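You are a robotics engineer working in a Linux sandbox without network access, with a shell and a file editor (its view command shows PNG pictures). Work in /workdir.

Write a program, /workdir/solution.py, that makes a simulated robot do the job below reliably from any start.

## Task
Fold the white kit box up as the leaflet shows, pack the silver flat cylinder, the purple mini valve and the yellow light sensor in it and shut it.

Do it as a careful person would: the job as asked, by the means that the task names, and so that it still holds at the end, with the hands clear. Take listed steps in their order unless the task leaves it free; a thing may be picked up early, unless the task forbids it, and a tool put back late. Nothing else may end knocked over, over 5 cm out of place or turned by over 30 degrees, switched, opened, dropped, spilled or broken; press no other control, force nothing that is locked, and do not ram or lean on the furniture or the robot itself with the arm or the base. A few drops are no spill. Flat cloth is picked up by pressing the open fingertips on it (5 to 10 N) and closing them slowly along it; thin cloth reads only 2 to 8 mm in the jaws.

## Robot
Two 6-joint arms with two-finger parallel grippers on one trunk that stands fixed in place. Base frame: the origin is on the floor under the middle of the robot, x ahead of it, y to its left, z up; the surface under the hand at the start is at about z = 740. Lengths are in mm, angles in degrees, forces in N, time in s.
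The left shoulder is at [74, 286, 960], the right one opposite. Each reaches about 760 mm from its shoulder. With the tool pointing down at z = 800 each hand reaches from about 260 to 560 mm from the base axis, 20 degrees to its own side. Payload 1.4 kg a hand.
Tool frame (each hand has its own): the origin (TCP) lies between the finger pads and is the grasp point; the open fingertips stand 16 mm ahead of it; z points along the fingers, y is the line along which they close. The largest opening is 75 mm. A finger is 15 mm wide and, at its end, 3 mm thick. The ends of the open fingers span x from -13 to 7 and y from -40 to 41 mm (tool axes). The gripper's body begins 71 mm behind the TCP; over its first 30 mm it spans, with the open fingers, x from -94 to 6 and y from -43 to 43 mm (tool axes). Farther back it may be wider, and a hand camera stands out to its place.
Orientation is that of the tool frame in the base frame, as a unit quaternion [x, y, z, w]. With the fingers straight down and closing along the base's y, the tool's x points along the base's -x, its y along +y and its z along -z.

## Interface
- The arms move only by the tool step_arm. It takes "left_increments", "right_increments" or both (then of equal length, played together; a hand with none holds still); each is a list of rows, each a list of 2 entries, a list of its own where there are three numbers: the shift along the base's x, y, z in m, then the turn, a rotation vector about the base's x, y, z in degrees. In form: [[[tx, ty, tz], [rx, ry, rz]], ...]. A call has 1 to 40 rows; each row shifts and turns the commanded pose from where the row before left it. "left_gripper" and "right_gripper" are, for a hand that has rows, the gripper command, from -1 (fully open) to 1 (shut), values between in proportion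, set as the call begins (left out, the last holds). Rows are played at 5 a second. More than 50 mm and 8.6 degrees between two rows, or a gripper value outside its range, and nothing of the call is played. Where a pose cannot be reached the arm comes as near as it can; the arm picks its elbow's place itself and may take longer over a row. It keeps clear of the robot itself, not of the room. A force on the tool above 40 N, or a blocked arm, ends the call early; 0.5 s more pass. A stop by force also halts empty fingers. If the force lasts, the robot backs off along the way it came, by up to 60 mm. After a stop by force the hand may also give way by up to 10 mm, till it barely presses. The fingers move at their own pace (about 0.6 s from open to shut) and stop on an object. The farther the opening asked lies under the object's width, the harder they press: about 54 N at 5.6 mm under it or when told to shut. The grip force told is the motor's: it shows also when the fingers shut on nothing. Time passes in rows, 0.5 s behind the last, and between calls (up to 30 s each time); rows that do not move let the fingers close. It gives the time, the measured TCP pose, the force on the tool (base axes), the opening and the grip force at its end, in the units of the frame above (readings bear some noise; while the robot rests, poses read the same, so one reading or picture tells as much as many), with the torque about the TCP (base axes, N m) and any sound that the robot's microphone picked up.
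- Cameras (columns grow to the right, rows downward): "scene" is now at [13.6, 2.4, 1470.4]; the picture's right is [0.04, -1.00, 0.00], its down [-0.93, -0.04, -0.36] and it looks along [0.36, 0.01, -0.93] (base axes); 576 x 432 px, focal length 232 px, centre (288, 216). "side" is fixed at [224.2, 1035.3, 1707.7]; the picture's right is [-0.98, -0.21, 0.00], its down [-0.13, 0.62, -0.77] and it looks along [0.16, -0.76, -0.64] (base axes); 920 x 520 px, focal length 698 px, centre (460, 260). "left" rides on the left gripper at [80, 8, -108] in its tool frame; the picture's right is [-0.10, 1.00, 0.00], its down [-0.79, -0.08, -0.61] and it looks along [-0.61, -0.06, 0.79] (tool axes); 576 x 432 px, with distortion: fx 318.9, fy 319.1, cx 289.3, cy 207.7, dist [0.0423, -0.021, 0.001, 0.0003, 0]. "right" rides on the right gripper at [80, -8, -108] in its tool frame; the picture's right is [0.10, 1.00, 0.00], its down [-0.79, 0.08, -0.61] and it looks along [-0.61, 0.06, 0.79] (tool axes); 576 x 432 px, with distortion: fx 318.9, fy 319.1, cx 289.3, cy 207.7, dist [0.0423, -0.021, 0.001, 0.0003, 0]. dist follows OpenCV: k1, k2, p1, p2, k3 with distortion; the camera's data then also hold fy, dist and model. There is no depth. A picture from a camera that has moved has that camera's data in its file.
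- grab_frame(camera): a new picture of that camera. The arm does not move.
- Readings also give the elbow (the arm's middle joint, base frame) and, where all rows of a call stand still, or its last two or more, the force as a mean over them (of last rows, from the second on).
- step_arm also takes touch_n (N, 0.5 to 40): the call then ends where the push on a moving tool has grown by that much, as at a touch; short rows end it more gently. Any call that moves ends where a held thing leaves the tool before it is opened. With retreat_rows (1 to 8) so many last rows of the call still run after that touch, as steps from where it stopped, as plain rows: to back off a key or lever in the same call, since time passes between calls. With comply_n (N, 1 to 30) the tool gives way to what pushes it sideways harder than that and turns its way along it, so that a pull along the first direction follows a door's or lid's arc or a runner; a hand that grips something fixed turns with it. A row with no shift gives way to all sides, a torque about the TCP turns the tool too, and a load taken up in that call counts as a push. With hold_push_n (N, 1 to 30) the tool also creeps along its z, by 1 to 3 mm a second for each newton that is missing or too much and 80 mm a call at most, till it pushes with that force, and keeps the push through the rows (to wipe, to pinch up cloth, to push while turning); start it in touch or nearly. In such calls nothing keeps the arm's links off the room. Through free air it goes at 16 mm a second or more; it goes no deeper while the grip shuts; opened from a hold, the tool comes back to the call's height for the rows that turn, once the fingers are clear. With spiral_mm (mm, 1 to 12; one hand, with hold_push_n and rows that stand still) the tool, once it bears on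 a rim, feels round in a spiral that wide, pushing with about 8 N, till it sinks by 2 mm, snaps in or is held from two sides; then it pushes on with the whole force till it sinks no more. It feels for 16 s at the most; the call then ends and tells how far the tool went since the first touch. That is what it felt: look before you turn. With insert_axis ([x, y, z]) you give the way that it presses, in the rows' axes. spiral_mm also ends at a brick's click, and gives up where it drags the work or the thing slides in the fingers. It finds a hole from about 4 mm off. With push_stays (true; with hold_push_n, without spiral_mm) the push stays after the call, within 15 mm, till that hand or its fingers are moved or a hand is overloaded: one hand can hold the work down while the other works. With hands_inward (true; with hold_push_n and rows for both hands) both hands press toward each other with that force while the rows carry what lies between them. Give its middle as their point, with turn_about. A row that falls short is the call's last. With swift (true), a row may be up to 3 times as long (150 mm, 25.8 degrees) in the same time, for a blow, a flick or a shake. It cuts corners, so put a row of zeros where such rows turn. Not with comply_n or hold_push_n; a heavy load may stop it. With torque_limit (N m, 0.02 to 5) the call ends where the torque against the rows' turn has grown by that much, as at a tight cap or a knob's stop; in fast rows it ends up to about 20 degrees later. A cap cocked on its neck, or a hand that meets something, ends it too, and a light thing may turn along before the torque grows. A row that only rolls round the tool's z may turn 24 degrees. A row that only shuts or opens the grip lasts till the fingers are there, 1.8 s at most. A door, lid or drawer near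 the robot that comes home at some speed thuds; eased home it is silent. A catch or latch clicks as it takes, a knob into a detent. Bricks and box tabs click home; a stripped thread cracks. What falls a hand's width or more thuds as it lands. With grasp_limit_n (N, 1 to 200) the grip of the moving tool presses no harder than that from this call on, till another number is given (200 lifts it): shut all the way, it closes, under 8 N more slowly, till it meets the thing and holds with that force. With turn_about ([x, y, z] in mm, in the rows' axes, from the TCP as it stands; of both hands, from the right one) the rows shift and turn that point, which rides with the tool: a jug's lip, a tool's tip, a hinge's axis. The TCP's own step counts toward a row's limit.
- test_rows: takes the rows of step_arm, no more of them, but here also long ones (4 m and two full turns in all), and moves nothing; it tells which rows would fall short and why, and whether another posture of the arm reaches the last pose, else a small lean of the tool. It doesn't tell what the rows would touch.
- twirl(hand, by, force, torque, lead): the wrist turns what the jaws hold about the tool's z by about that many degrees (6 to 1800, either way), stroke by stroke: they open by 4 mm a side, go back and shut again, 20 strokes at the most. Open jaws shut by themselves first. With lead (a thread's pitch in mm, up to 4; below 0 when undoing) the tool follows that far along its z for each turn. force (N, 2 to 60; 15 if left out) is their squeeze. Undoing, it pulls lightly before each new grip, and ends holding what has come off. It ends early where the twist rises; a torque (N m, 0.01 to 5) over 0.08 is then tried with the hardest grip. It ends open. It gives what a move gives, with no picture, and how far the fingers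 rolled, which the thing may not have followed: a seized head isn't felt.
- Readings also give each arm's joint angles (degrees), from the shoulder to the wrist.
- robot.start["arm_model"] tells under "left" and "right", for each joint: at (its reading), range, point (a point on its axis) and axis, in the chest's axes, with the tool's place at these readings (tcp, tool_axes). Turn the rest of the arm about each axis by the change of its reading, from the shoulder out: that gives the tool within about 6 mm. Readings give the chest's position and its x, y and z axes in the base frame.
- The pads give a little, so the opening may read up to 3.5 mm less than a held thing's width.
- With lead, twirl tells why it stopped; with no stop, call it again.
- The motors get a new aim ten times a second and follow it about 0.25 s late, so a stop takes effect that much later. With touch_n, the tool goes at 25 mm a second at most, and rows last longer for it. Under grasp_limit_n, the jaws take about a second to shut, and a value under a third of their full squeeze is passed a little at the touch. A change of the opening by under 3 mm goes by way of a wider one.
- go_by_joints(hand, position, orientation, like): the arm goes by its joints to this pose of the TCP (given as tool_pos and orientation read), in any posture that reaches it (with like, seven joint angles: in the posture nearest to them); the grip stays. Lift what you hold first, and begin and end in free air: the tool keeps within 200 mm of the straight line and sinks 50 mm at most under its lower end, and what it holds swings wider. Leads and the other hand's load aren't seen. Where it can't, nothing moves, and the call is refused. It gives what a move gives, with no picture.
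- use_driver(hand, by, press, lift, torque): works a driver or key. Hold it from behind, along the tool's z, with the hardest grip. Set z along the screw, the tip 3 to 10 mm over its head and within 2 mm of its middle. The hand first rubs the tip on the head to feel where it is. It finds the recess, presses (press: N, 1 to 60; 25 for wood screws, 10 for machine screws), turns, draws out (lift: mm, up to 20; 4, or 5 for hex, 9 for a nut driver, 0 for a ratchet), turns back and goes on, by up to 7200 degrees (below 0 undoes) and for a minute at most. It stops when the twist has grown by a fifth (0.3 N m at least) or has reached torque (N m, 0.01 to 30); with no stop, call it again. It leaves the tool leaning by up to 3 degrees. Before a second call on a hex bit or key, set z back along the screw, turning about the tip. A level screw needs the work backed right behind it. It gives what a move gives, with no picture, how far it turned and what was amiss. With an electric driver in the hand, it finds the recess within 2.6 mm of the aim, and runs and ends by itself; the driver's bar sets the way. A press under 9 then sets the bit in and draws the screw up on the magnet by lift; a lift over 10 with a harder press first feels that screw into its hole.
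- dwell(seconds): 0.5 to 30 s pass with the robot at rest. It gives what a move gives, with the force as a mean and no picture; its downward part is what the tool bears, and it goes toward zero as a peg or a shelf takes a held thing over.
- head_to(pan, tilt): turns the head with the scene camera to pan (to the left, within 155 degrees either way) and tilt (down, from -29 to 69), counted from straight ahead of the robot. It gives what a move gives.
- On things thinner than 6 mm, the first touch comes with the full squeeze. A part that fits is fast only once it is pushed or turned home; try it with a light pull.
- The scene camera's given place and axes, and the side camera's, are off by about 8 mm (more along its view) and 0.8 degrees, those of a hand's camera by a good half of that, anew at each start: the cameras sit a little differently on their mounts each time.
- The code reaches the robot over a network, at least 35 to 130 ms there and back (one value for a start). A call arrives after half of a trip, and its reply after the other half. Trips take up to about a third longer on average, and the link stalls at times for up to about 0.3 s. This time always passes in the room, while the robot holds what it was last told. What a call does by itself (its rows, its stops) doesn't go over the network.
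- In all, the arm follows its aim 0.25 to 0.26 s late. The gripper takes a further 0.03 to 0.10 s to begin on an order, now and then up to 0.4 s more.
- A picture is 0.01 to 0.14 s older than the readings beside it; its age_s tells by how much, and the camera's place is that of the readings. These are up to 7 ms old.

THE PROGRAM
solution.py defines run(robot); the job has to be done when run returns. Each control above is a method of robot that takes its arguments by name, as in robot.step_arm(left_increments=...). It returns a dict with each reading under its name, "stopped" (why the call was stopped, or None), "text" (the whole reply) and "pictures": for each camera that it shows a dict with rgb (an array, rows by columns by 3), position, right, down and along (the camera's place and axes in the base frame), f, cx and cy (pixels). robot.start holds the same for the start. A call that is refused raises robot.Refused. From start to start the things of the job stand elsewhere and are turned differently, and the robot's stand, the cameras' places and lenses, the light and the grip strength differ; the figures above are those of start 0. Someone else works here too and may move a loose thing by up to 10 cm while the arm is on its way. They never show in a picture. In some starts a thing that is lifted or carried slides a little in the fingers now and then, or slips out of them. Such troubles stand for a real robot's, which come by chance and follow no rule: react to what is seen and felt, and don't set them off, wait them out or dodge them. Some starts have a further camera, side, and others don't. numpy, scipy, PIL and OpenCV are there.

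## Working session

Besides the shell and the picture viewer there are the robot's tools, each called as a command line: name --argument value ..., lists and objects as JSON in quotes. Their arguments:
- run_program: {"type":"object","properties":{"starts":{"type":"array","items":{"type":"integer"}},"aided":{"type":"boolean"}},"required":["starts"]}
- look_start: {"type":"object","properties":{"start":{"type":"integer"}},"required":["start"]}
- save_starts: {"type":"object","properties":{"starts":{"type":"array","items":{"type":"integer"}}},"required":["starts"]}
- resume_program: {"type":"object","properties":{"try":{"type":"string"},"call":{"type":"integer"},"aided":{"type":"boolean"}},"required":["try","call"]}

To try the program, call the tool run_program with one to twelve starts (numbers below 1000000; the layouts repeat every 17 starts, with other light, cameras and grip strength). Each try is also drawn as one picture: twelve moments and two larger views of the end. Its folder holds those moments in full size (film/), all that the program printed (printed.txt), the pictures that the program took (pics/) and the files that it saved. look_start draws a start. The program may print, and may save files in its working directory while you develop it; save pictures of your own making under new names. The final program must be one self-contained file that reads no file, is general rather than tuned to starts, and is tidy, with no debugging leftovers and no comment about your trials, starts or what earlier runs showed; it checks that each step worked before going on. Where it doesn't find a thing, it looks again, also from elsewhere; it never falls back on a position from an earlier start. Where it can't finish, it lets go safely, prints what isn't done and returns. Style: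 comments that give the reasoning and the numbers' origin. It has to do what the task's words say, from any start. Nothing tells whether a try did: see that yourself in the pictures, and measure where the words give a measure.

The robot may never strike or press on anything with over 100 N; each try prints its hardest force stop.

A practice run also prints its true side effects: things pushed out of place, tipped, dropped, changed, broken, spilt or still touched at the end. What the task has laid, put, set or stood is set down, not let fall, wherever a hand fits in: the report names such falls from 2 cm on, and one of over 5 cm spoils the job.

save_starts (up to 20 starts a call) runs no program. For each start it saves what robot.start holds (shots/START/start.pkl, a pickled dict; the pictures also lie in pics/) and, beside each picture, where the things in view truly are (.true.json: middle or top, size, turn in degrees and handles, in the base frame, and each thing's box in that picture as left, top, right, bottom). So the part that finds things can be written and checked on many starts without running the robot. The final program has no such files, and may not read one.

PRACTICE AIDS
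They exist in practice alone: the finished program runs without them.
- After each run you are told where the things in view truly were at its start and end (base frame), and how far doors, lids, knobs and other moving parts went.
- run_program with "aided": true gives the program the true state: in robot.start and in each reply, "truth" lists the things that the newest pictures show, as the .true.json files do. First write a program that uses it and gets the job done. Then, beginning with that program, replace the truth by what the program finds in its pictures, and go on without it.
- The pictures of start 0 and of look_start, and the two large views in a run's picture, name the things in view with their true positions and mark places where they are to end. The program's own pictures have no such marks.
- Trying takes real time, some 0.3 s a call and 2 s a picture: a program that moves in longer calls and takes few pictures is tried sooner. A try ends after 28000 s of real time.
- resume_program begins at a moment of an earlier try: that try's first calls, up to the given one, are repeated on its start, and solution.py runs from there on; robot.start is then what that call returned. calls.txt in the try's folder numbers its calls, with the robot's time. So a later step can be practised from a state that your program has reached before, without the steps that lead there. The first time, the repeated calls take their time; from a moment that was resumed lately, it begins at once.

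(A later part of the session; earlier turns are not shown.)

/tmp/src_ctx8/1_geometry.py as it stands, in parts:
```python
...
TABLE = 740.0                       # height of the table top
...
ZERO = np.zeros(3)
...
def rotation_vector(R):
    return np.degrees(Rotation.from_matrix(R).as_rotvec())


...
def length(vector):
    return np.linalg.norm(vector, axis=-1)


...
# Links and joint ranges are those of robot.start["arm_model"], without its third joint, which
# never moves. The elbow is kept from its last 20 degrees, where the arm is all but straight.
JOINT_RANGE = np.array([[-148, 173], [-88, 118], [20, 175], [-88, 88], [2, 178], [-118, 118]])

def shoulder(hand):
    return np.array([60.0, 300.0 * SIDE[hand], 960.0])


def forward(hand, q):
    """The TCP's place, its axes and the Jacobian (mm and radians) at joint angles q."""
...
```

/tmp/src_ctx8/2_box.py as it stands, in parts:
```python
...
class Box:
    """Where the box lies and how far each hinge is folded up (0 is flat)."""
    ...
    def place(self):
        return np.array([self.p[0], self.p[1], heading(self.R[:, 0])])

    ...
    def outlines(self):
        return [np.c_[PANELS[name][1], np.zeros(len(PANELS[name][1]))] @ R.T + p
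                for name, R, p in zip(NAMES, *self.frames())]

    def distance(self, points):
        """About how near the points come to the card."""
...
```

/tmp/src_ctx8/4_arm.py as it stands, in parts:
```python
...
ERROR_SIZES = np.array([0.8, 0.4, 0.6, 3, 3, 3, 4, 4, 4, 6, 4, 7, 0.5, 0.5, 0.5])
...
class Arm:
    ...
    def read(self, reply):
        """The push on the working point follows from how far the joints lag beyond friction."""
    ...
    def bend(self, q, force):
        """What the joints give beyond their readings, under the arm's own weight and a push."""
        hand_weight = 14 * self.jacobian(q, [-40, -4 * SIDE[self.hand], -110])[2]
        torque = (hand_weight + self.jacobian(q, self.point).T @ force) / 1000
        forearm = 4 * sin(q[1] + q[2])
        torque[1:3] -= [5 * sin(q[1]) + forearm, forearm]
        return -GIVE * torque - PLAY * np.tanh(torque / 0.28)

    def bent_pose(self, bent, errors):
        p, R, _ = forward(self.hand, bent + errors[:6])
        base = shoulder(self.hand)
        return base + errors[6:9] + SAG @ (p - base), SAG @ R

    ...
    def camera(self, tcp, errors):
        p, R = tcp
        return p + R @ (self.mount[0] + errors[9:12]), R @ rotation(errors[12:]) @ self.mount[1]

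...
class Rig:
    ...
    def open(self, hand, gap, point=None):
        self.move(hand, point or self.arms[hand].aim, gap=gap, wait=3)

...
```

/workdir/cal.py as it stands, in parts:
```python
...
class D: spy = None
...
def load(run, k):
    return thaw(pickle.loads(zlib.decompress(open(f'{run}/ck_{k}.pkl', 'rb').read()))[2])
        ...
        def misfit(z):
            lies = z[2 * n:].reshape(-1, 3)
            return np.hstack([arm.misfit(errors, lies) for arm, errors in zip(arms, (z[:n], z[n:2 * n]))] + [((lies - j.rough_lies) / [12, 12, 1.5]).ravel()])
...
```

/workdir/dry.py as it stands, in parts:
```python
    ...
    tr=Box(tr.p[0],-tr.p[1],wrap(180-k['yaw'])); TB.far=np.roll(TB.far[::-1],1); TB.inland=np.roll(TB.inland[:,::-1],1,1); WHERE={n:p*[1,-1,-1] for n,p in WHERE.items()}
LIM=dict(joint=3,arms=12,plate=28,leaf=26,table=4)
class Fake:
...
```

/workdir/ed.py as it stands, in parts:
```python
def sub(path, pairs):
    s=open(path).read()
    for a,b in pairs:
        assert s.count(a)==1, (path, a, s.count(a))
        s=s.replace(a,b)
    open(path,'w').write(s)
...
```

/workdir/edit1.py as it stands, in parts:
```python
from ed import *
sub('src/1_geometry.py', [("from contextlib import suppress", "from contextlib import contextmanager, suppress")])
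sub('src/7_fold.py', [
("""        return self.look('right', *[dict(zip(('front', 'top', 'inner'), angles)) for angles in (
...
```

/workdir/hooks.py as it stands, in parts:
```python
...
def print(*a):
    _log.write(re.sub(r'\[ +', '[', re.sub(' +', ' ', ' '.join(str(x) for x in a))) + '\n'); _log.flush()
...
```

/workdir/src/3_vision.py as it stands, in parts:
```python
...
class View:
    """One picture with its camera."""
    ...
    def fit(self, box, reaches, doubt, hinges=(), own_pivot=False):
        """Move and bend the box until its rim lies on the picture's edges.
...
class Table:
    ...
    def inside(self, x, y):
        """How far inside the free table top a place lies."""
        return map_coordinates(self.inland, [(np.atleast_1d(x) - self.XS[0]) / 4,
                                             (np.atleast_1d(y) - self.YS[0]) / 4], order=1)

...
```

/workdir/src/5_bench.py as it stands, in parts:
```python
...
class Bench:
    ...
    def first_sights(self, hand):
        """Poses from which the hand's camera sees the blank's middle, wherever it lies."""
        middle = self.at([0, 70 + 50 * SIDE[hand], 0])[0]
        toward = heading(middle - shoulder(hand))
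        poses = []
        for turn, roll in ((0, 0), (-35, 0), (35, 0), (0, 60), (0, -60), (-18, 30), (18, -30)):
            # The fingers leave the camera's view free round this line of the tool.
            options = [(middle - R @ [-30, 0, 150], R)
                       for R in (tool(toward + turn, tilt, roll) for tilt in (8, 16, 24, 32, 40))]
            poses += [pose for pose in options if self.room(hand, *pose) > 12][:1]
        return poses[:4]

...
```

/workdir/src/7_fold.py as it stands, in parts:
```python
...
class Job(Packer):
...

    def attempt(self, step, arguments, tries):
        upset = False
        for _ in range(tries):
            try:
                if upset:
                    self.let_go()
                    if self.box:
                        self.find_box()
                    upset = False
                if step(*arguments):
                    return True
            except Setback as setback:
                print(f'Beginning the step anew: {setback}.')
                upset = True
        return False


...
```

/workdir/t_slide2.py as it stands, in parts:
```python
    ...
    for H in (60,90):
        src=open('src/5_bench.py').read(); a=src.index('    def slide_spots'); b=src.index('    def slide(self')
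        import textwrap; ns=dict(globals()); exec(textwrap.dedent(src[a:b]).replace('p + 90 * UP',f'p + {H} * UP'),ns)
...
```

View /workdir/v/a.png

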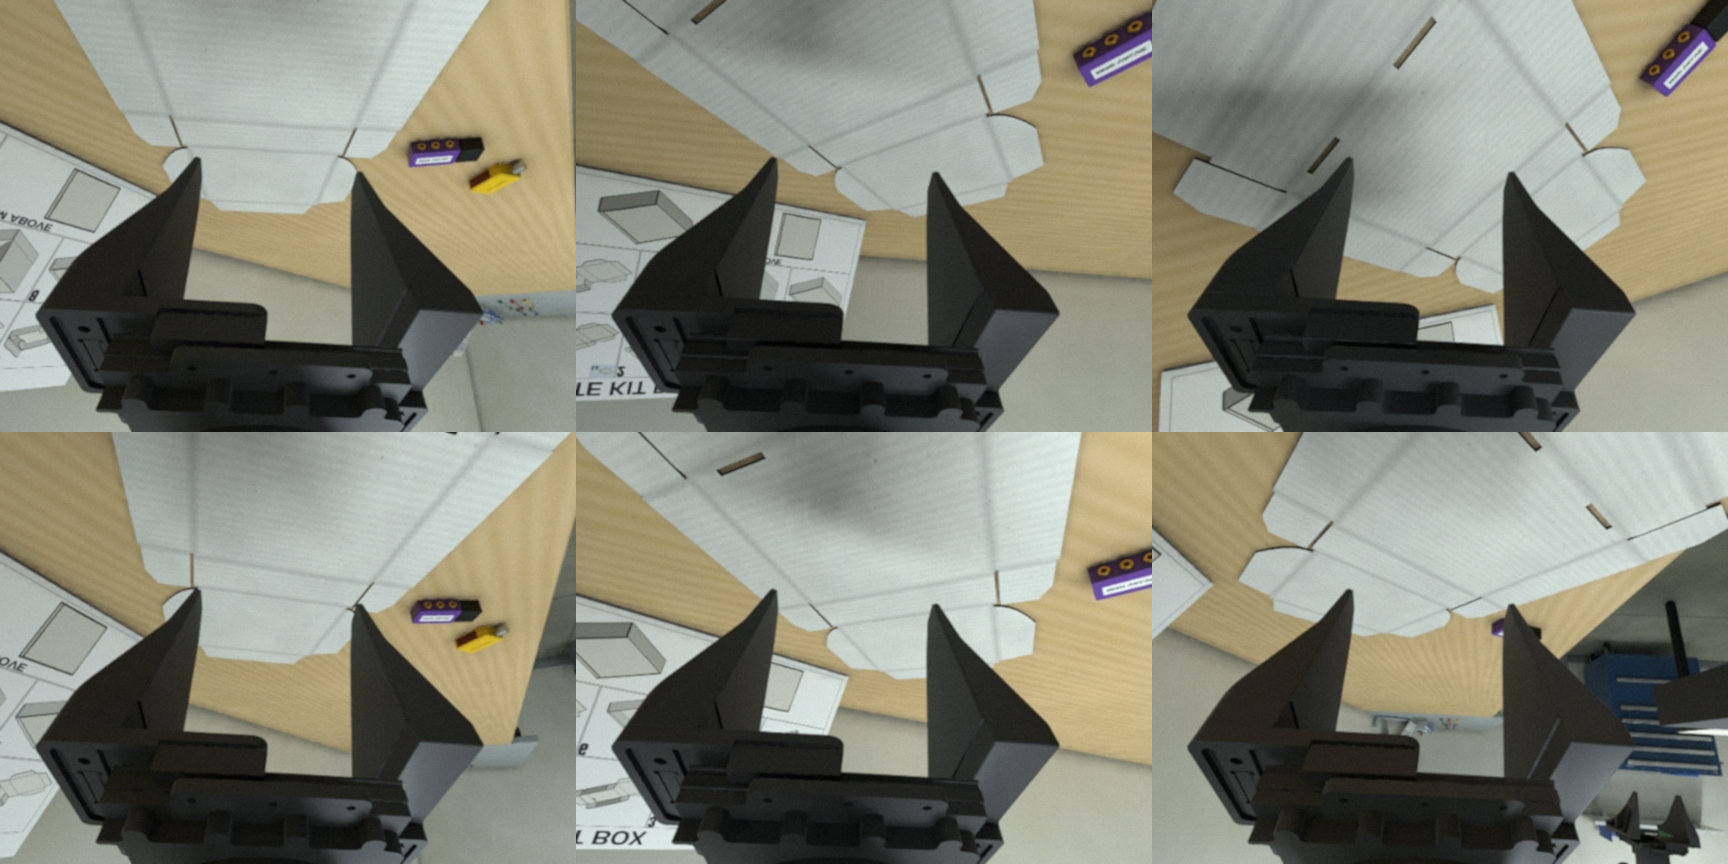

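```bash
cd /workdir; export OMP_NUM_THREADS=1; cat > /tmp/t5.py <<'EOF'
exec(open('cal.py').read().split("if __name__")[0])
for run in sys.argv[1:]:
  job=load(run,5); L=pickle.load(open(run+'/log.pkl','rb')); print(run)
  for h,a in job.rig.arms.items():
    P=[e for e in L if e['cam']==h and e['tag'].startswith('calibrate')]
    m=a.misfit(a.errors,job.lies); n=len(ERROR_SIZES)
    if len(P)!=len(a.sights): print('skip',len(P),len(a.sights)); continue
    for i,(e,s) in enumerate(zip(P,a.sights)):
        q=s[1]
        for _ in range(4): q=s[1]-a.bend(q,ZERO)
        p,R,_=forward(h,q); cp,cR=p+R@a.mount[0],R@a.mount[1]
        v=View({**e['pic'],'rgb':np.zeros((20,20,3))})
        d=v.p-cp; r=rotation_vector(v.R@cR.T)
        if length(d)>1.5 or length(r)>.4 or abs(m[n+6*i:n+6*i+6]).max()>4: print('  ',h,e['n'],q,'moved',d,r,'resid',m[n+6*i:n+6*i+6])
EOF
python3 /tmp/t5.py runs/070_start96 runs/069_start79 runs/066_start62 runs/065_start28 runs/070_start90 runs/070_start87
```

```text
runs/070_start96
   right 12 [ 49.   69.2  22.   77.4 106.9  38.4] moved [ 0.6  0.5 -0.2] [ 0.  -0.1 -0.1] resid [  0.1 -27.9 -44.  -55.7   1.9  -0.9]
   right 14 [37.5 55.  53.6 57.1 81.5 44.8] moved [0.7 0.8 0.6] [ 0.  -0.1 -0.1] resid [ 5.7 22.4 22.5 21.6 -3.5 -1.7]
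   right 29 [ 37.   65.6  27.5  68.4  81.6 -14.6] moved [-0.5  0.9 -0.3] [ 0.  -0.1 -0.1] resid [-0.2  7.3  4.   2.5 -1.1  1.2]
   right 31 [ 48.   58.3  44.1  58.6 106.2  27.8] moved [ 0.4  0.4 -0.2] [ 0.  -0.1 -0.1] resid [-2.4 19.4 23.8 22.2 -1.   2.8]
runs/069_start79
   right 14 [ 34.9  66.7  28.6  74.8  76.2 -39.8] moved [ 0.1 -0.1 -0.1] [-0.  -0.1  0. ] resid [ 5.2 13.4  5.9  1.8 -0.7 -3.2]
runs/066_start62
   left 121 [ 16.9  26.   98.   48.   70.6 -72.7] moved [-1.3 -1.   0.6] [-0.2  0.  -0. ] resid [ 0.2  1.8 -0.5  0.  -0.   1.8]
   left 123 [ 31.8  -6.8 138.8  34.6  72.7 -56.9] moved [-1.2 -1.1  0.5] [-0.1  0.  -0. ] resid [-0.4 -1.  -0.  -0.2  0.7 -0.3]
   right 14 [ 35.2  64.2  31.9  73.3  76.  -40.7] moved [0.4 0.1 0.3] [0.1 0.1 0. ] resid [ 2.8  4.8  2.5 -0.1 -0.3 -3.1]
   right 24 [ 35.6  62.3  35.6  71.3  75.7 -39.6] moved [0.2 0.3 0.1] [0.  0.1 0.1] resid [ 3.2  4.4  1.9 -0.  -0.2 -3.1]
runs/065_start28
   right 14 [ 35.   65.7  29.7  74.2  75.7 -40.4] moved [-0.  -0.2 -0.4] [-0.  0.  0.] resid [ 4.6 10.4  4.8  0.8 -0.9 -3.2]
runs/070_start90
runs/070_start87
   left 16 [35.6 30.2 84.  57.8 89.1 -0.8] moved [ 2.9 -2.4 -3.4] [0.1 0.  0. ] resid [-0.7 -1.1 -0.9 -0.5  1.1 -2. ]
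   left 18 [ 32.2  34.4  77.8  64.6  83.7 -37.5] moved [ 0.7 -3.3 -3.6] [ 0.   0.1 -0. ] resid [ 0.7  0.9 -0.6  0.4 -0.5  0.9]
   left 20 [37.  34.1 78.4 63.8 93.4 36.7] moved [ 3.7 -0.3 -3.5] [-0. -0.  0.] resid [-0.9 -0.6 -0.6  0.7  0.1 -0.8]
   left 22 [ 36.4  30.9  83.8  60.4  88.7 -58.3] moved [ 0.  -3.2 -3.9] [-0. -0. -0.] resid [-0.1  1.2 -0.   0.2 -0.4  1.1]
   left 87 [ 26.6  17.   93.1  68.6  87.4 -12.7] moved [ 2.7 -2.3 -4. ] [ 0. -0. -0.] resid [-0.6 -2.1 -1.7 -0.2  0.9 -1.2]
   left 89 [ 15.6  32.2  89.4  56.   69.7 -73.3] moved [-0.2 -4.1 -2.2] [-0.  -0.1 -0.1] resid [ 0.5  1.4  0.2  0.4 -0.1  2.4]
   left 91 [ 28.    0.4 133.   39.5  70.9 -60. ] moved [-0.3 -4.4 -2.7] [-0. -0. -0.] resid [-0.8 -0.2  0.4  1.5 -0.  -0.8]
   left 93 [-12.2  30.1 116.2  48.8  45.7 -16.8] moved [ 3.3 -3.  -2.5] [-0.   0.1  0. ] resid [ 1.1  1.   1.2 -0.5 -1.5  2.7]
   left 95 [-2.  46.5 83.1 54.6 53.7 -2.1] moved [ 3.2 -2.2 -3.2] [-0.   0.1 -0. ] resid [-0.4 -1.9  0.9  0.1 -1.1  0. ]
   left 97 [ 27.8  24.7 109.3  39.1  71.   29.7] moved [ 3.  -1.5 -4.1] [ 0.1  0.1 -0. ] resid [-0.5 -0.6  0.6 -0.4 -1.8 -0.4]
   left 99 [ 41.5  18.6 113.3  25.8  87.2 -62.5] moved [-0.1 -3.8 -3.2] [ 0. -0.  0.] resid [-1.4 -0.4  0.3  1.8  0.4 -1.1]
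   left 101 [23.7 33.  99.9 55.5 89.4 -6.2] moved [ 2.2 -1.5 -4.3] [ 0.1  0.  -0. ] resid [ 1.   2.5  0.2  1.3 -0.6  3. ]
```

```bash
cd /workdir; export OMP_NUM_THREADS=1; cat > /tmp/t6.py <<'EOF'
exec(open('cal.py').read().split("if __name__")[0])
run='runs/070_start96'
job=load(run,5); L=pickle.load(open(run+'/log.pkl','rb')); h='right'; a=job.rig.arms[h]
P=[e for e in L if e['cam']==h and e['tag'].startswith('calibrate')]
for e,s in list(zip(P,a.sights))[:7]:
    box=Box(*job.lies[s[0]])
    v=View({**e['pic'],'rgb':cv2.imdecode(e['pic']['rgb'],-1)}); rp,rR=v.p,v.R
    sp,sR=box.p+box.R@s[2],box.R@s[3]
    tcp=a.bent_pose(s[1],a.errors); v.p,v.R=a.camera(tcp,a.errors); v.pivot=tcp[0]
    f=v.fit(box,(30,20,14,10,6,4,3),[20,20,20,5,5,5])
    fp,fR=box.p+box.R@f.box.R.T@(v.p-f.box.p),box.R@f.box.R.T@v.R
    print(e['n'],s[1],'seen-read',sp-rp,rotation_vector(sR@rR.T),'model-read',v.p-rp,rotation_vector(v.R@rR.T),'refit-read',fp-rp,rotation_vector(fR@rR.T),len(f.hits),len(f.sought))
    print('     sigma',np.sqrt(np.diag(np.linalg.inv(s[4].T@s[4]))).round(2))
EOF
python3 /tmp/t6.py
```

```text
10 [42.7 47.1 63.4 46.8 88.7 -0.8] seen-read [-13.    1.7   4. ] [ 4.5 -3.3  1.7] model-read [-14.8   1.9   3.6] [ 4.3 -3.2  1.7] refit-read [-13.    1.7   4. ] [ 4.5 -3.3  1.7] 274 274
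     sigma [0.8 0.8 0.6 0.1 0.2 0.1]
12 [ 49.   69.5  22.5  77.6 106.8  38.4] seen-read [-12.1  15.   22.5] [ 8.8 -5.7  1.4] model-read [-18.5   8.7   5.1] [ 4.4 -2.   1.5] refit-read [-63.8  16.6 -54.5] [  0.6 -17.6   5.7] 109 347
     sigma [0.6 0.6 0.6 0.1 0.1 0.1]
14 [37.5 55.3 54.1 57.4 81.7 44.8] seen-read [-23.4  -2.4  -0. ] [ 2.5 -1.9  1.6] model-read [-15.8   1.3   8.4] [ 4.  -3.6  1.4] refit-read [-23.4  -2.4  -0. ] [ 2.5 -1.9  1.6] 333 339
     sigma [0.6 0.5 0.5 0.1 0.2 0.1]
29 [ 37.   65.9  28.   68.7  81.7 -14.6] seen-read [-17.   -5.5   0.7] [ 4.5 -3.7  1.4] model-read [-11.9  -0.5   3.1] [ 4.4 -3.7  1.6] refit-read [-16.8  -5.5   0.6] [ 4.5 -3.7  1.4] 255 259
     sigma [0.9 1.1 0.6 0.1 0.2 0.1]
31 [ 48.   58.6  44.6  58.9 106.   27.8] seen-read [-23.    0.4  -3.8] [ 2.6 -0.7  1.6] model-read [-18.3   7.    4.7] [ 4.2 -2.3  1.7] refit-read [-23.    0.4  -3.8] [ 2.6 -0.7  1.6] 308 312
     sigma [0.6 0.6 0.6 0.1 0.1 0.1]
33 [ 29.7  62.3  40.   62.6  66.2 -47. ] seen-read [-9.  -2.4  4.2] [ 4.4 -4.4  1.6] model-read [-7.5 -3.3  4.7] [ 4.3 -4.2  1.2] refit-read [-9.  -2.4  4.2] [ 4.4 -4.4  1.6] 323 332
     sigma [0.6 0.6 0.6 0.1 0.1 0.1]
35 [39.4 55.5 49.2 58.5 89.7 54. ] seen-read [-15.6   4.7  11.1] [ 4.  -3.4  1.4] model-read [-16.7   4.2  11.4] [ 4.  -3.4  1.5] refit-read [-15.6   4.7  11.1] [ 4.  -3.4  1.4] 306 310
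     sigma [0.7 0.6 0.6 0.1 0.2 0.1]
```

```bash
cd /workdir; export OMP_NUM_THREADS=1; cat > /tmp/e2.py <<'EOF'
from ed import *
sub('src/1_geometry.py', [
('''# never moves. The elbow is kept from its last 20 degrees, where the arm is all but straight.
JOINT_RANGE = np.array([[-148, 173], [-88, 118], [20, 175],''', '''# never moves. The elbow is kept from its last 30 degrees: there the arm is all but straight, so
# they add only 5 mm of reach, and the hand stands farther from its readings than elsewhere.
JOINT_RANGE = np.array([[-148, 173], [-88, 118], [30, 175],'''),
])
EOF
for s in 0 7 11 3; do E="-5 -2 0" python3 dry.py $s > /tmp/dry_old_$s.txt 2>&1; done; python3 /tmp/e2.py; for s in 0 7 11 3; do E="-5 -2 0" python3 dry.py $s > /tmp/dry_new_$s.txt 2>&1; diff <(cut -c1-150 /tmp/dry_old_$s.txt) <(cut -c1-150 /tmp/dry_new_$s.txt); echo ======; done
```

```text
24c24
< raise_lid()                arms 20 joint 23 table 15 r:front(raise_lid:423) r:top(raise_lid:423) r:inner(raise_lid:423) l:flap(raise_lid:430)
---
> raise_lid()                arms 20 joint 20 table 15 r:front(raise_lid:423) r:top(raise_lid:423) r:inner(raise_lid:423) l:flap(raise_lid:430)
31c31
< pack('purple mini valve',) joint 5 table 20
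---
> pack('purple mini valve',) joint 4 table 20
======
19c19
< fold_ear('left', 1)        joint 11 leaf 50 table 19 l:back(fold_ear:165/travel:68)
---
> fold_ear('left', 1)        joint 10 leaf 50 table 19 l:back(fold_ear:165/travel:68)
25c25
< raise_lid()                arms 20 joint 24 plate 48 table 15 r:front(raise_lid:423) r:top(raise_lid:423) r:inner(raise_lid:423) l:flap(raise_lid:430)
---
> raise_lid()                arms 20 joint 23 plate 48 table 15 r:front(raise_lid:423) r:top(raise_lid:423) r:inner(raise_lid:423) l:flap(raise_lid:430)
29,30c29,30
<    put silver flat cylinder [393.9 -88.6 106. ] tilt 10
< pack('silver flat cylinder joint 4 table 19 r:base(pack:220/park:86)
---
>    put silver flat cylinder [ 398. -103.  106.] tilt 20
> pack('silver flat cylinder joint 5 table 19 r:base(pack:220/park:86)
32c32
< pack('purple mini valve',) joint 5 table 24
---
> pack('purple mini valve',) joint 5 leaf 45 table 24
======
8c8
< slide(array([376, -65,   0 joint 5 plate 44 table 19
---
> slide(array([376, -65,   0 joint 5 table 15
14,15c14,15
< loosen_side(1,)            joint 21 plate 35 table 18
< fold_side(1,)              joint 14 table 17
---
> loosen_side(1,)            joint 20 plate 35 table 18
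> fold_side(1,)              joint 13 table 17
19c19
< fold_ear('left', 1)        joint 10 table 19 l:back(fold_ear:165/travel:68)
---
> fold_ear('left', 1)        joint 8 table 19 l:back(fold_ear:165/travel:68)
25c25
< raise_lid()                arms 20 joint 23 table 15 r:front(raise_lid:423) r:top(raise_lid:423) r:inner(raise_lid:423) l:flap(raise_lid:430)
---
> raise_lid()                arms 20 joint 20 table 15 r:front(raise_lid:423) r:top(raise_lid:423) r:inner(raise_lid:423) l:flap(raise_lid:430)
31c31
<    put purple mini valve [ 361.7 -115.1  106. ] tilt 10
---
>    put purple mini valve [ 357.6 -100.7  106. ] tilt 10
34c34
< pack('yellow light sensor' joint 5 table 20
---
> pack('yellow light sensor' joint 4 table 20
36c36
< time 1115 calls 349
---
> time 1114 calls 348
======
14,15c14,15
< loosen_side(1,)            joint 21 plate 35 table 18
< fold_side(1,)              joint 14 table 17
---
> loosen_side(1,)            joint 20 plate 35 table 18
> fold_side(1,)              joint 13 table 17
19c19
< fold_ear('left', 1)        joint 10 table 19 l:back(fold_ear:165/travel:68)
---
> fold_ear('left', 1)        joint 8 table 19 l:back(fold_ear:165/travel:68)
25c25
< raise_lid()                arms 20 joint 23 table 15 r:front(raise_lid:423) r:top(raise_lid:423) r:inner(raise_lid:423) l:flap(raise_lid:430)
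---
> raise_lid()                arms 20 joint 20 table 15 r:front(raise_lid:423) r:top(raise_lid:423) r:inner(raise_lid:423) l:flap(raise_lid:430)
======
```

```bash
cd /workdir; export OMP_NUM_THREADS=1; cat > /tmp/e3.py <<'EOF'
from ed import *
sub('src/5_bench.py', [
('''        poses = []
        for turn, roll in ((0, 0), (-35, 0), (35, 0), (0, 60), (0, -60), (-18, 30), (18, -30)):
''', '''        poses = []
        for turn, roll in ((0, 0), (-35, 0), (35, 0), (0, 60), (0, -60), (-18, 30), (18, -30)):
'''),
])
EOF
for E in "5 2 2" "-5.5 -2 -2"; do for s in $(seq 0 16); do E="$E" python3 dry.py $s > /tmp/dry_$s.txt 2>&1; echo "E=$E s=$s $(grep sights /tmp/dry_$s.txt | awk '{printf "%s ", $3}') $(grep -h 'SETBACK\|never\|Error' /tmp/dry_$s.txt | cut -c1-150) $(grep -o '^[a-z_]*.\{0,26\}joint [-0-9]*!([^)]*)' /tmp/dry_$s.txt | sed 's/  */ /g' | tr '\n' ';' | cut -c1-250)"; done; done
```

```text
E=5 2 2 s=0 4 4 8 8   
E=5 2 2 s=1 4 4 8 8   
E=5 2 2 s=2 4 4 8 8   
E=5 2 2 s=3 4 4 8 8   
E=5 2 2 s=4 4 4 8 8   
E=5 2 2 s=5 4 4 8 8   
E=5 2 2 s=6 4 4 8 8   
E=5 2 2 s=7 4 4 8 8   slide(array([378.8, -95. , joint -1!(slide:276/pin:97 2);
E=5 2 2 s=8 4 4 8 8   
E=5 2 2 s=9 4 4 8 8   
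E=5 2 2 s=10 4 4 8 8   
E=5 2 2 s=11 4 4 8 8   
E=5 2 2 s=12 4 4 8 8   
E=5 2 2 s=13 4 4 8 8   begin() joint 2!(begin:65/park:86 3);
E=5 2 2 s=14 4 4 8 8   
E=5 2 2 s=15 4 4 8 8   
E=5 2 2 s=16 4 4 8 8   
E=-5.5 -2 -2 s=0 4 4 8 8   
E=-5.5 -2 -2 s=1 4 4 8 8   
E=-5.5 -2 -2 s=2 4 4 8 8   
E=-5.5 -2 -2 s=3 4 4 8 8   
E=-5.5 -2 -2 s=4 4 4 8 8   
E=-5.5 -2 -2 s=5 4 4 8 8   begin() joint 3!(begin:65/park:86 3);
E=-5.5 -2 -2 s=6 4 4 8 8   
E=-5.5 -2 -2 s=7 4 4 8 8   
E=-5.5 -2 -2 s=8 4 4 8 8   
E=-5.5 -2 -2 s=9 4 4 8 8   
E=-5.5 -2 -2 s=10 4 4 8 8   begin() joint 3!(begin:65/park:86 3);
E=-5.5 -2 -2 s=11 4 4 8 8   
E=-5.5 -2 -2 s=12 4 4 8 8   begin() joint 3!(begin:65/park:86 3);
E=-5.5 -2 -2 s=13 4 4 8 8   begin() joint 1!(begin:65/park:86 3);
E=-5.5 -2 -2 s=14 4 4 8 8   
E=-5.5 -2 -2 s=15 4 4 8 8   
E=-5.5 -2 -2 s=16 4 4 8 8   
```

```bash
cd /workdir; export OMP_NUM_THREADS=1; python3 - <<'EOF'
s=open('dry.py').read()
if 'FUZZ' not in s:
    s=s.replace("LIM=dict(", '''if os.environ.get('FUZZ'):
    rng=np.random.default_rng(int(os.environ['FUZZ'])); base=tr.place; W0=dict(WHERE)
    def margins(b):
        P=np.vstack(b.outlines()); return (np.interp(P[:,1],TB.YS,TB.far)-P[:,0]).min(), P[:,0].min()-TB.edge
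    m0=margins(tr)
    while True:
        tr=Box(*(base+rng.uniform(-1,1,3)*[35,70,20])); m=margins(tr)
        if m[0]>min(m0[0],15) and m[1]>min(m0[1],-40) and abs(tr.place[2])<50: break
    WHERE={}
    for n,p in W0.items():
        for _ in range(999):
            q=np.r_[p[:2]+rng.uniform(-90,90,2),rng.uniform(-180,180)]
            if TB.inside(*q[:2])[0]>40 and tr.distance(np.r_[q[:2],TABLE][None])>45 and all(length(q[:2]-o[:2])>85 for o in WHERE.values()) and length(q[:2]-shoulder('left' if q[1]>0 else 'right')[:2])<610: break
        WHERE[n]=q
    os.environ['E']=' '.join(map(str,rng.normal(0,3,3).clip(-6,6).round(1))); print('FUZZ',tr.place,os.environ['E'],{n[:3]:p.round() for n,p in WHERE.items()})
LIM=dict(''')
    open('dry.py','w').write(s)
EOF
mkdir -p /tmp/fz; time (for k in $(seq 1 102); do FUZZ=$k timeout 60 python3 dry.py $((k%17)) > /tmp/fz/$k.txt 2>&1; done); grep -c . /tmp/fz/*.txt | awk -F: '$2<30'; grep "SETBACK\|never\|Error" /tmp/fz/*.txt | cut -c1-200 | uniq -c | head -50
```

```text
Still running in the background as job /tmp/bash_jobs.1000/0ff7c5229bd7 (pid 17827).
```

```bash
cd /workdir; J=/tmp/bash_jobs.1000/0ff7c5229bd7; cat $J/rc $J/stdout $J/stderr 2>/dev/null; ls /tmp/fz | wc -l; ps aux | grep dry.py | head -3
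```

```text
0

real	25m31.458s
user	24m58.684s
sys	0m8.282s
102
agent    18265  0.0  0.0   4320  2648 ?        S    23:33   0:00 grep dry.py
```

```bash
cd /workdir; python3 - <<'EOF'
import glob,re,collections
R=collections.defaultdict(list)
for f in glob.glob('/tmp/fz/*.txt'):
    k=int(f.split('/')[-1][:-4]); t=open(f).read()
    if 'time ' not in t: print('unfinished',k)
    for l in t.split('\n'):
        for key,val,w in re.findall(r'(joint|arms|plate|leaf|table) (-?\d+)!\(([\w/:]+)',l):
            R[key,re.sub(r':\d+','',w)].append((int(val),k))
for key,v in sorted(R.items()): print(key,len(v),sorted(v)[:6])
EOF
grep -h "pulled" /tmp/fz/*.txt | wc -l
```

```text
('arms', 'raise_lid') 71 [(-13, 51), (-13, 65), (-12, 8), (-12, 46), (-12, 61), (-11, 9)]
('arms', 'shut/tuck_flap') 20 [(-3, 12), (-1, 8), (1, 80), (2, 26), (2, 41), (3, 51)]
('joint', 'begin/park') 13 [(1, 64), (2, 13), (2, 30), (2, 47), (2, 81), (2, 98)]
('joint', 'pack/put') 2 [(1, 32), (3, 52)]
('joint', 'shut/tuck_flap') 4 [(2, 9), (2, 65), (3, 51), (3, 87)]
('leaf', 'calibrate/travel') 5 [(17, 58), (19, 7), (19, 24), (19, 75), (19, 92)]
('leaf', 'fold_side') 14 [(6, 65), (9, 48), (11, 99), (14, 14), (14, 31), (14, 82)]
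('leaf', 'fold_wing') 6 [(14, 7), (14, 24), (14, 41), (14, 58), (14, 75), (14, 92)]
('leaf', 'loosen_side') 18 [(9, 65), (11, 41), (12, 48), (13, 23), (14, 99), (17, 6)]
('leaf', 'pack/pick') 9 [(-9, 9), (-5, 16), (3, 44), (11, 10), (17, 21), (17, 72)]
('leaf', 'pack/put') 4 [(6, 41), (15, 51), (22, 24), (22, 61)]
('plate', 'fold_ear') 4 [(20, 24), (21, 92), (23, 75), (24, 4)]
('plate', 'fold_ear/pin') 1 [(28, 41)]
('plate', 'fold_side') 99 [(6, 21), (6, 47), (7, 4), (8, 12), (8, 15), (8, 55)]
('plate', 'fold_wing') 101 [(10, 41), (10, 58), (12, 51), (12, 65), (13, 8), (13, 46)]
('plate', 'loosen_overhang') 21 [(12, 8), (12, 62), (14, 59), (15, 93), (16, 3), (17, 42)]
('plate', 'loosen_side') 99 [(5, 4), (5, 21), (5, 47), (6, 75), (7, 12), (7, 15)]
('plate', 'loosen_side/pin') 28 [(16, 4), (18, 21), (21, 67), (21, 92), (21, 98), (22, 1)]
('plate', 'pack/pick') 5 [(13, 12), (20, 21), (20, 83), (24, 32), (24, 40)]
('plate', 'pack/set_aside') 1 [(26, 23)]
('plate', 'raise_lid/travel') 1 [(25, 41)]
('plate', 'shut/tuck_flap') 73 [(5, 4), (5, 41), (11, 21), (11, 80), (12, 12), (12, 67)]
('plate', 'slide/pin') 8 [(12, 24), (17, 75), (18, 58), (21, 92), (23, 31), (24, 55)]
18
```

```bash
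cd /workdir; for k in 9 16 44 41 10; do grep -h "^FUZZ\|^pack\|^places\|put" /tmp/fz/$k.txt | cut -c1-230; echo; done
```

```text
FUZZ [ 361.9 -150.8    3.1] -0.1 6.0 2.5 {'sil': array([575., 445., 150.]), 'pur': array([ 636., -264., -170.]), 'yel': array([ 537., -487., -157.])}
places [376.2 -65.    0. ] [ 404 -103   16] edge 207.0 far 592.0 box [ 361.9 -150.8    3.1] {'sil': array([575. , 444.9, 149.5]), 'pur': array([ 635.9, -263.7, -170.4]), 'yel': array([ 536.7, -486.7, -156.5])} 0.0
   put silver flat cylinder [ 404. -103.  106.] tilt 20
pack('silver flat cylinder joint 5 table 19 r:base(pack:220/park:86)
   put purple mini valve [446.3 -90.9 -74. ] tilt 10
pack('purple mini valve',) joint 5 leaf -9!(pack:243/pick:113 [ 190. -171.   74.]) table 22
   put yellow light sensor [ 365.8 -129.5  -74. ] tilt 10
pack('yellow light sensor' joint 5 table 22

FUZZ [ 340.7 -130.7  -17.2] 0.4 -2.7 -0.6 {'sil': array([ 498.,  428., -172.]), 'pur': array([ 638., -275., -164.]), 'yel': array([ 602., -541.,   70.])}
places [368. -65.   0.] [ 404 -103   16] edge 207.0 far 592.0 box [ 340.7 -130.7  -17.2] {'sil': array([ 497.7,  427.9, -172.2]), 'pur': array([ 638.4, -275.3, -164.1]), 'yel': array([ 602.4, -540.7,   70.4])} 0.0
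   put silver flat cylinder [399.9 -88.6 106. ] tilt 10
pack('silver flat cylinder joint 8 table 19 r:base(pack:220/park:86)
   put purple mini valve [446.3 -90.9 -74. ] tilt 10
pack('purple mini valve',) joint 5 leaf -5!(pack:243/pick:113 [ 226. -172.  160.]) table 22
   put yellow light sensor [ 361.7 -115.1  106. ] tilt 0
pack('yellow light sensor' joint 5 table 24

FUZZ [ 368.8 -168.3   13.3] 0.5 -2.3 0.8 {'sil': array([464., 377.,  64.]), 'pur': array([ 592., -257.,  -32.]), 'yel': array([ 627., -407.,   78.])}
places [368. -65.   0.] [ 404 -103   16] edge 207.0 far 592.0 box [ 368.8 -168.3   13.3] {'sil': array([464.3, 376.8,  64. ]), 'pur': array([ 592. , -257.1,  -31.9]), 'yel': array([ 627.1, -407.2,   77.6])} 0.0
   put silver flat cylinder [399.9 -88.6 106. ] tilt 10
pack('silver flat cylinder joint 8 table 19 r:base(pack:220/park:86)
   put purple mini valve [ 450.4 -105.3  -74. ] tilt 30
pack('purple mini valve',) joint 9 leaf 3!(pack:243/pick:128 [ 197. -172.  115.]) table 17 r:top(pack:243/pick:130) r:front(pack:243/pick:130) r:inner(pack:243/pick:130) r:frontear+(pack:243/pick:130)
   put yellow light sensor [ 361.7 -115.1  106. ] tilt 0
pack('yellow light sensor' joint 6 table 24

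FUZZ [355.8 -14.5  18. ] 5.8 2.7 -2.4 {'sil': array([522., 391., -54.]), 'pur': array([ 414., -321.,  -58.]), 'yel': array([ 302., -434.,   34.])}
places [380. -95.   6.] [ 398 -103   16] edge 195.0 far 484.0 box [355.8 -14.5  18. ] {'sil': array([521.9, 390.8, -54.1]), 'pur': array([ 414.1, -320.6,  -58. ]), 'yel': array([ 301.8, -433.7,   33.9])} 0.0
   put purple mini valve [ 460.  -380.   168.7] tilt 0
   put silver flat cylinder [ 398. -103.  106.] tilt 10
pack('silver flat cylinder joint 6 leaf 6!(pack:249/put:104 [280. 213. 290.]) table 19 r:base(pack:220/park:86)
   put purple mini valve [440.3 -90.9 -74. ] tilt 0
pack('purple mini valve',) joint 6 leaf 28 table 24
   put yellow light sensor [ 355.7 -115.1  106. ] tilt 0
pack('yellow light sensor' joint 12 plate 40 table 24

FUZZ [ 367.9 -161.9   12.1] -1.0 -0.2 -2.9 {'sil': array([ 462.,  408., -131.]), 'pur': array([ 605., -277.,  -27.]), 'yel': array([ 630., -425.,  -58.])}
places [368. -65.   0.] [ 404 -103   16] edge 207.0 far 592.0 box [ 367.9 -161.9   12.1] {'sil': array([ 461.9,  408.3, -131.1]), 'pur': array([ 605. , -277.5,  -26.8]), 'yel': array([ 630.2, -425.4,  -58.2])} 0.0
   put silver flat cylinder [399.9 -88.6 106. ] tilt 10
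pack('silver flat cylinder joint 4 table 19 r:base(pack:220/park:86)
   put purple mini valve [446.3 -90.9 -74. ] tilt 20
pack('purple mini valve',) joint 6 leaf 11!(pack:243/pick:128 [ 190. -173.  111.]) table 20
   put yellow light sensor [ 361.7 -115.1  -74. ] tilt 38
pack('yellow light sensor' joint 6 table 15
```

```bash
cd /workdir; export OMP_NUM_THREADS=1; cat > /tmp/e4.py <<'EOF'
from ed import *
sub('src/7_fold.py', [
('''    def attempt(self, step, arguments, tries):
        upset = False
''', '''    def attempt(self, step, arguments, tries):
        """Try a step until it works. A fit that breaks down on a poor picture is a setback too."""
        upset = False
'''),
('''            except Setback as setback:
                print(f'Beginning the step anew''', '''            except (Setback, ValueError, IndexError) as setback:
                print(f'Beginning the step anew'''),
])
EOF
python3 /tmp/e4.py; ./build; awk 'length>100' solution.py; wc -l solution.py; grep -n "truth\|open(\|pickle" solution.py | grep -v "rig.open\|def open"; python3 dry.py 0 | tail -1; md5sum solution.py
```

```text
2279 solution.py
time 1109 calls 341
accb1ad585f41b03bc85fbf5d5402327  solution.py
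```

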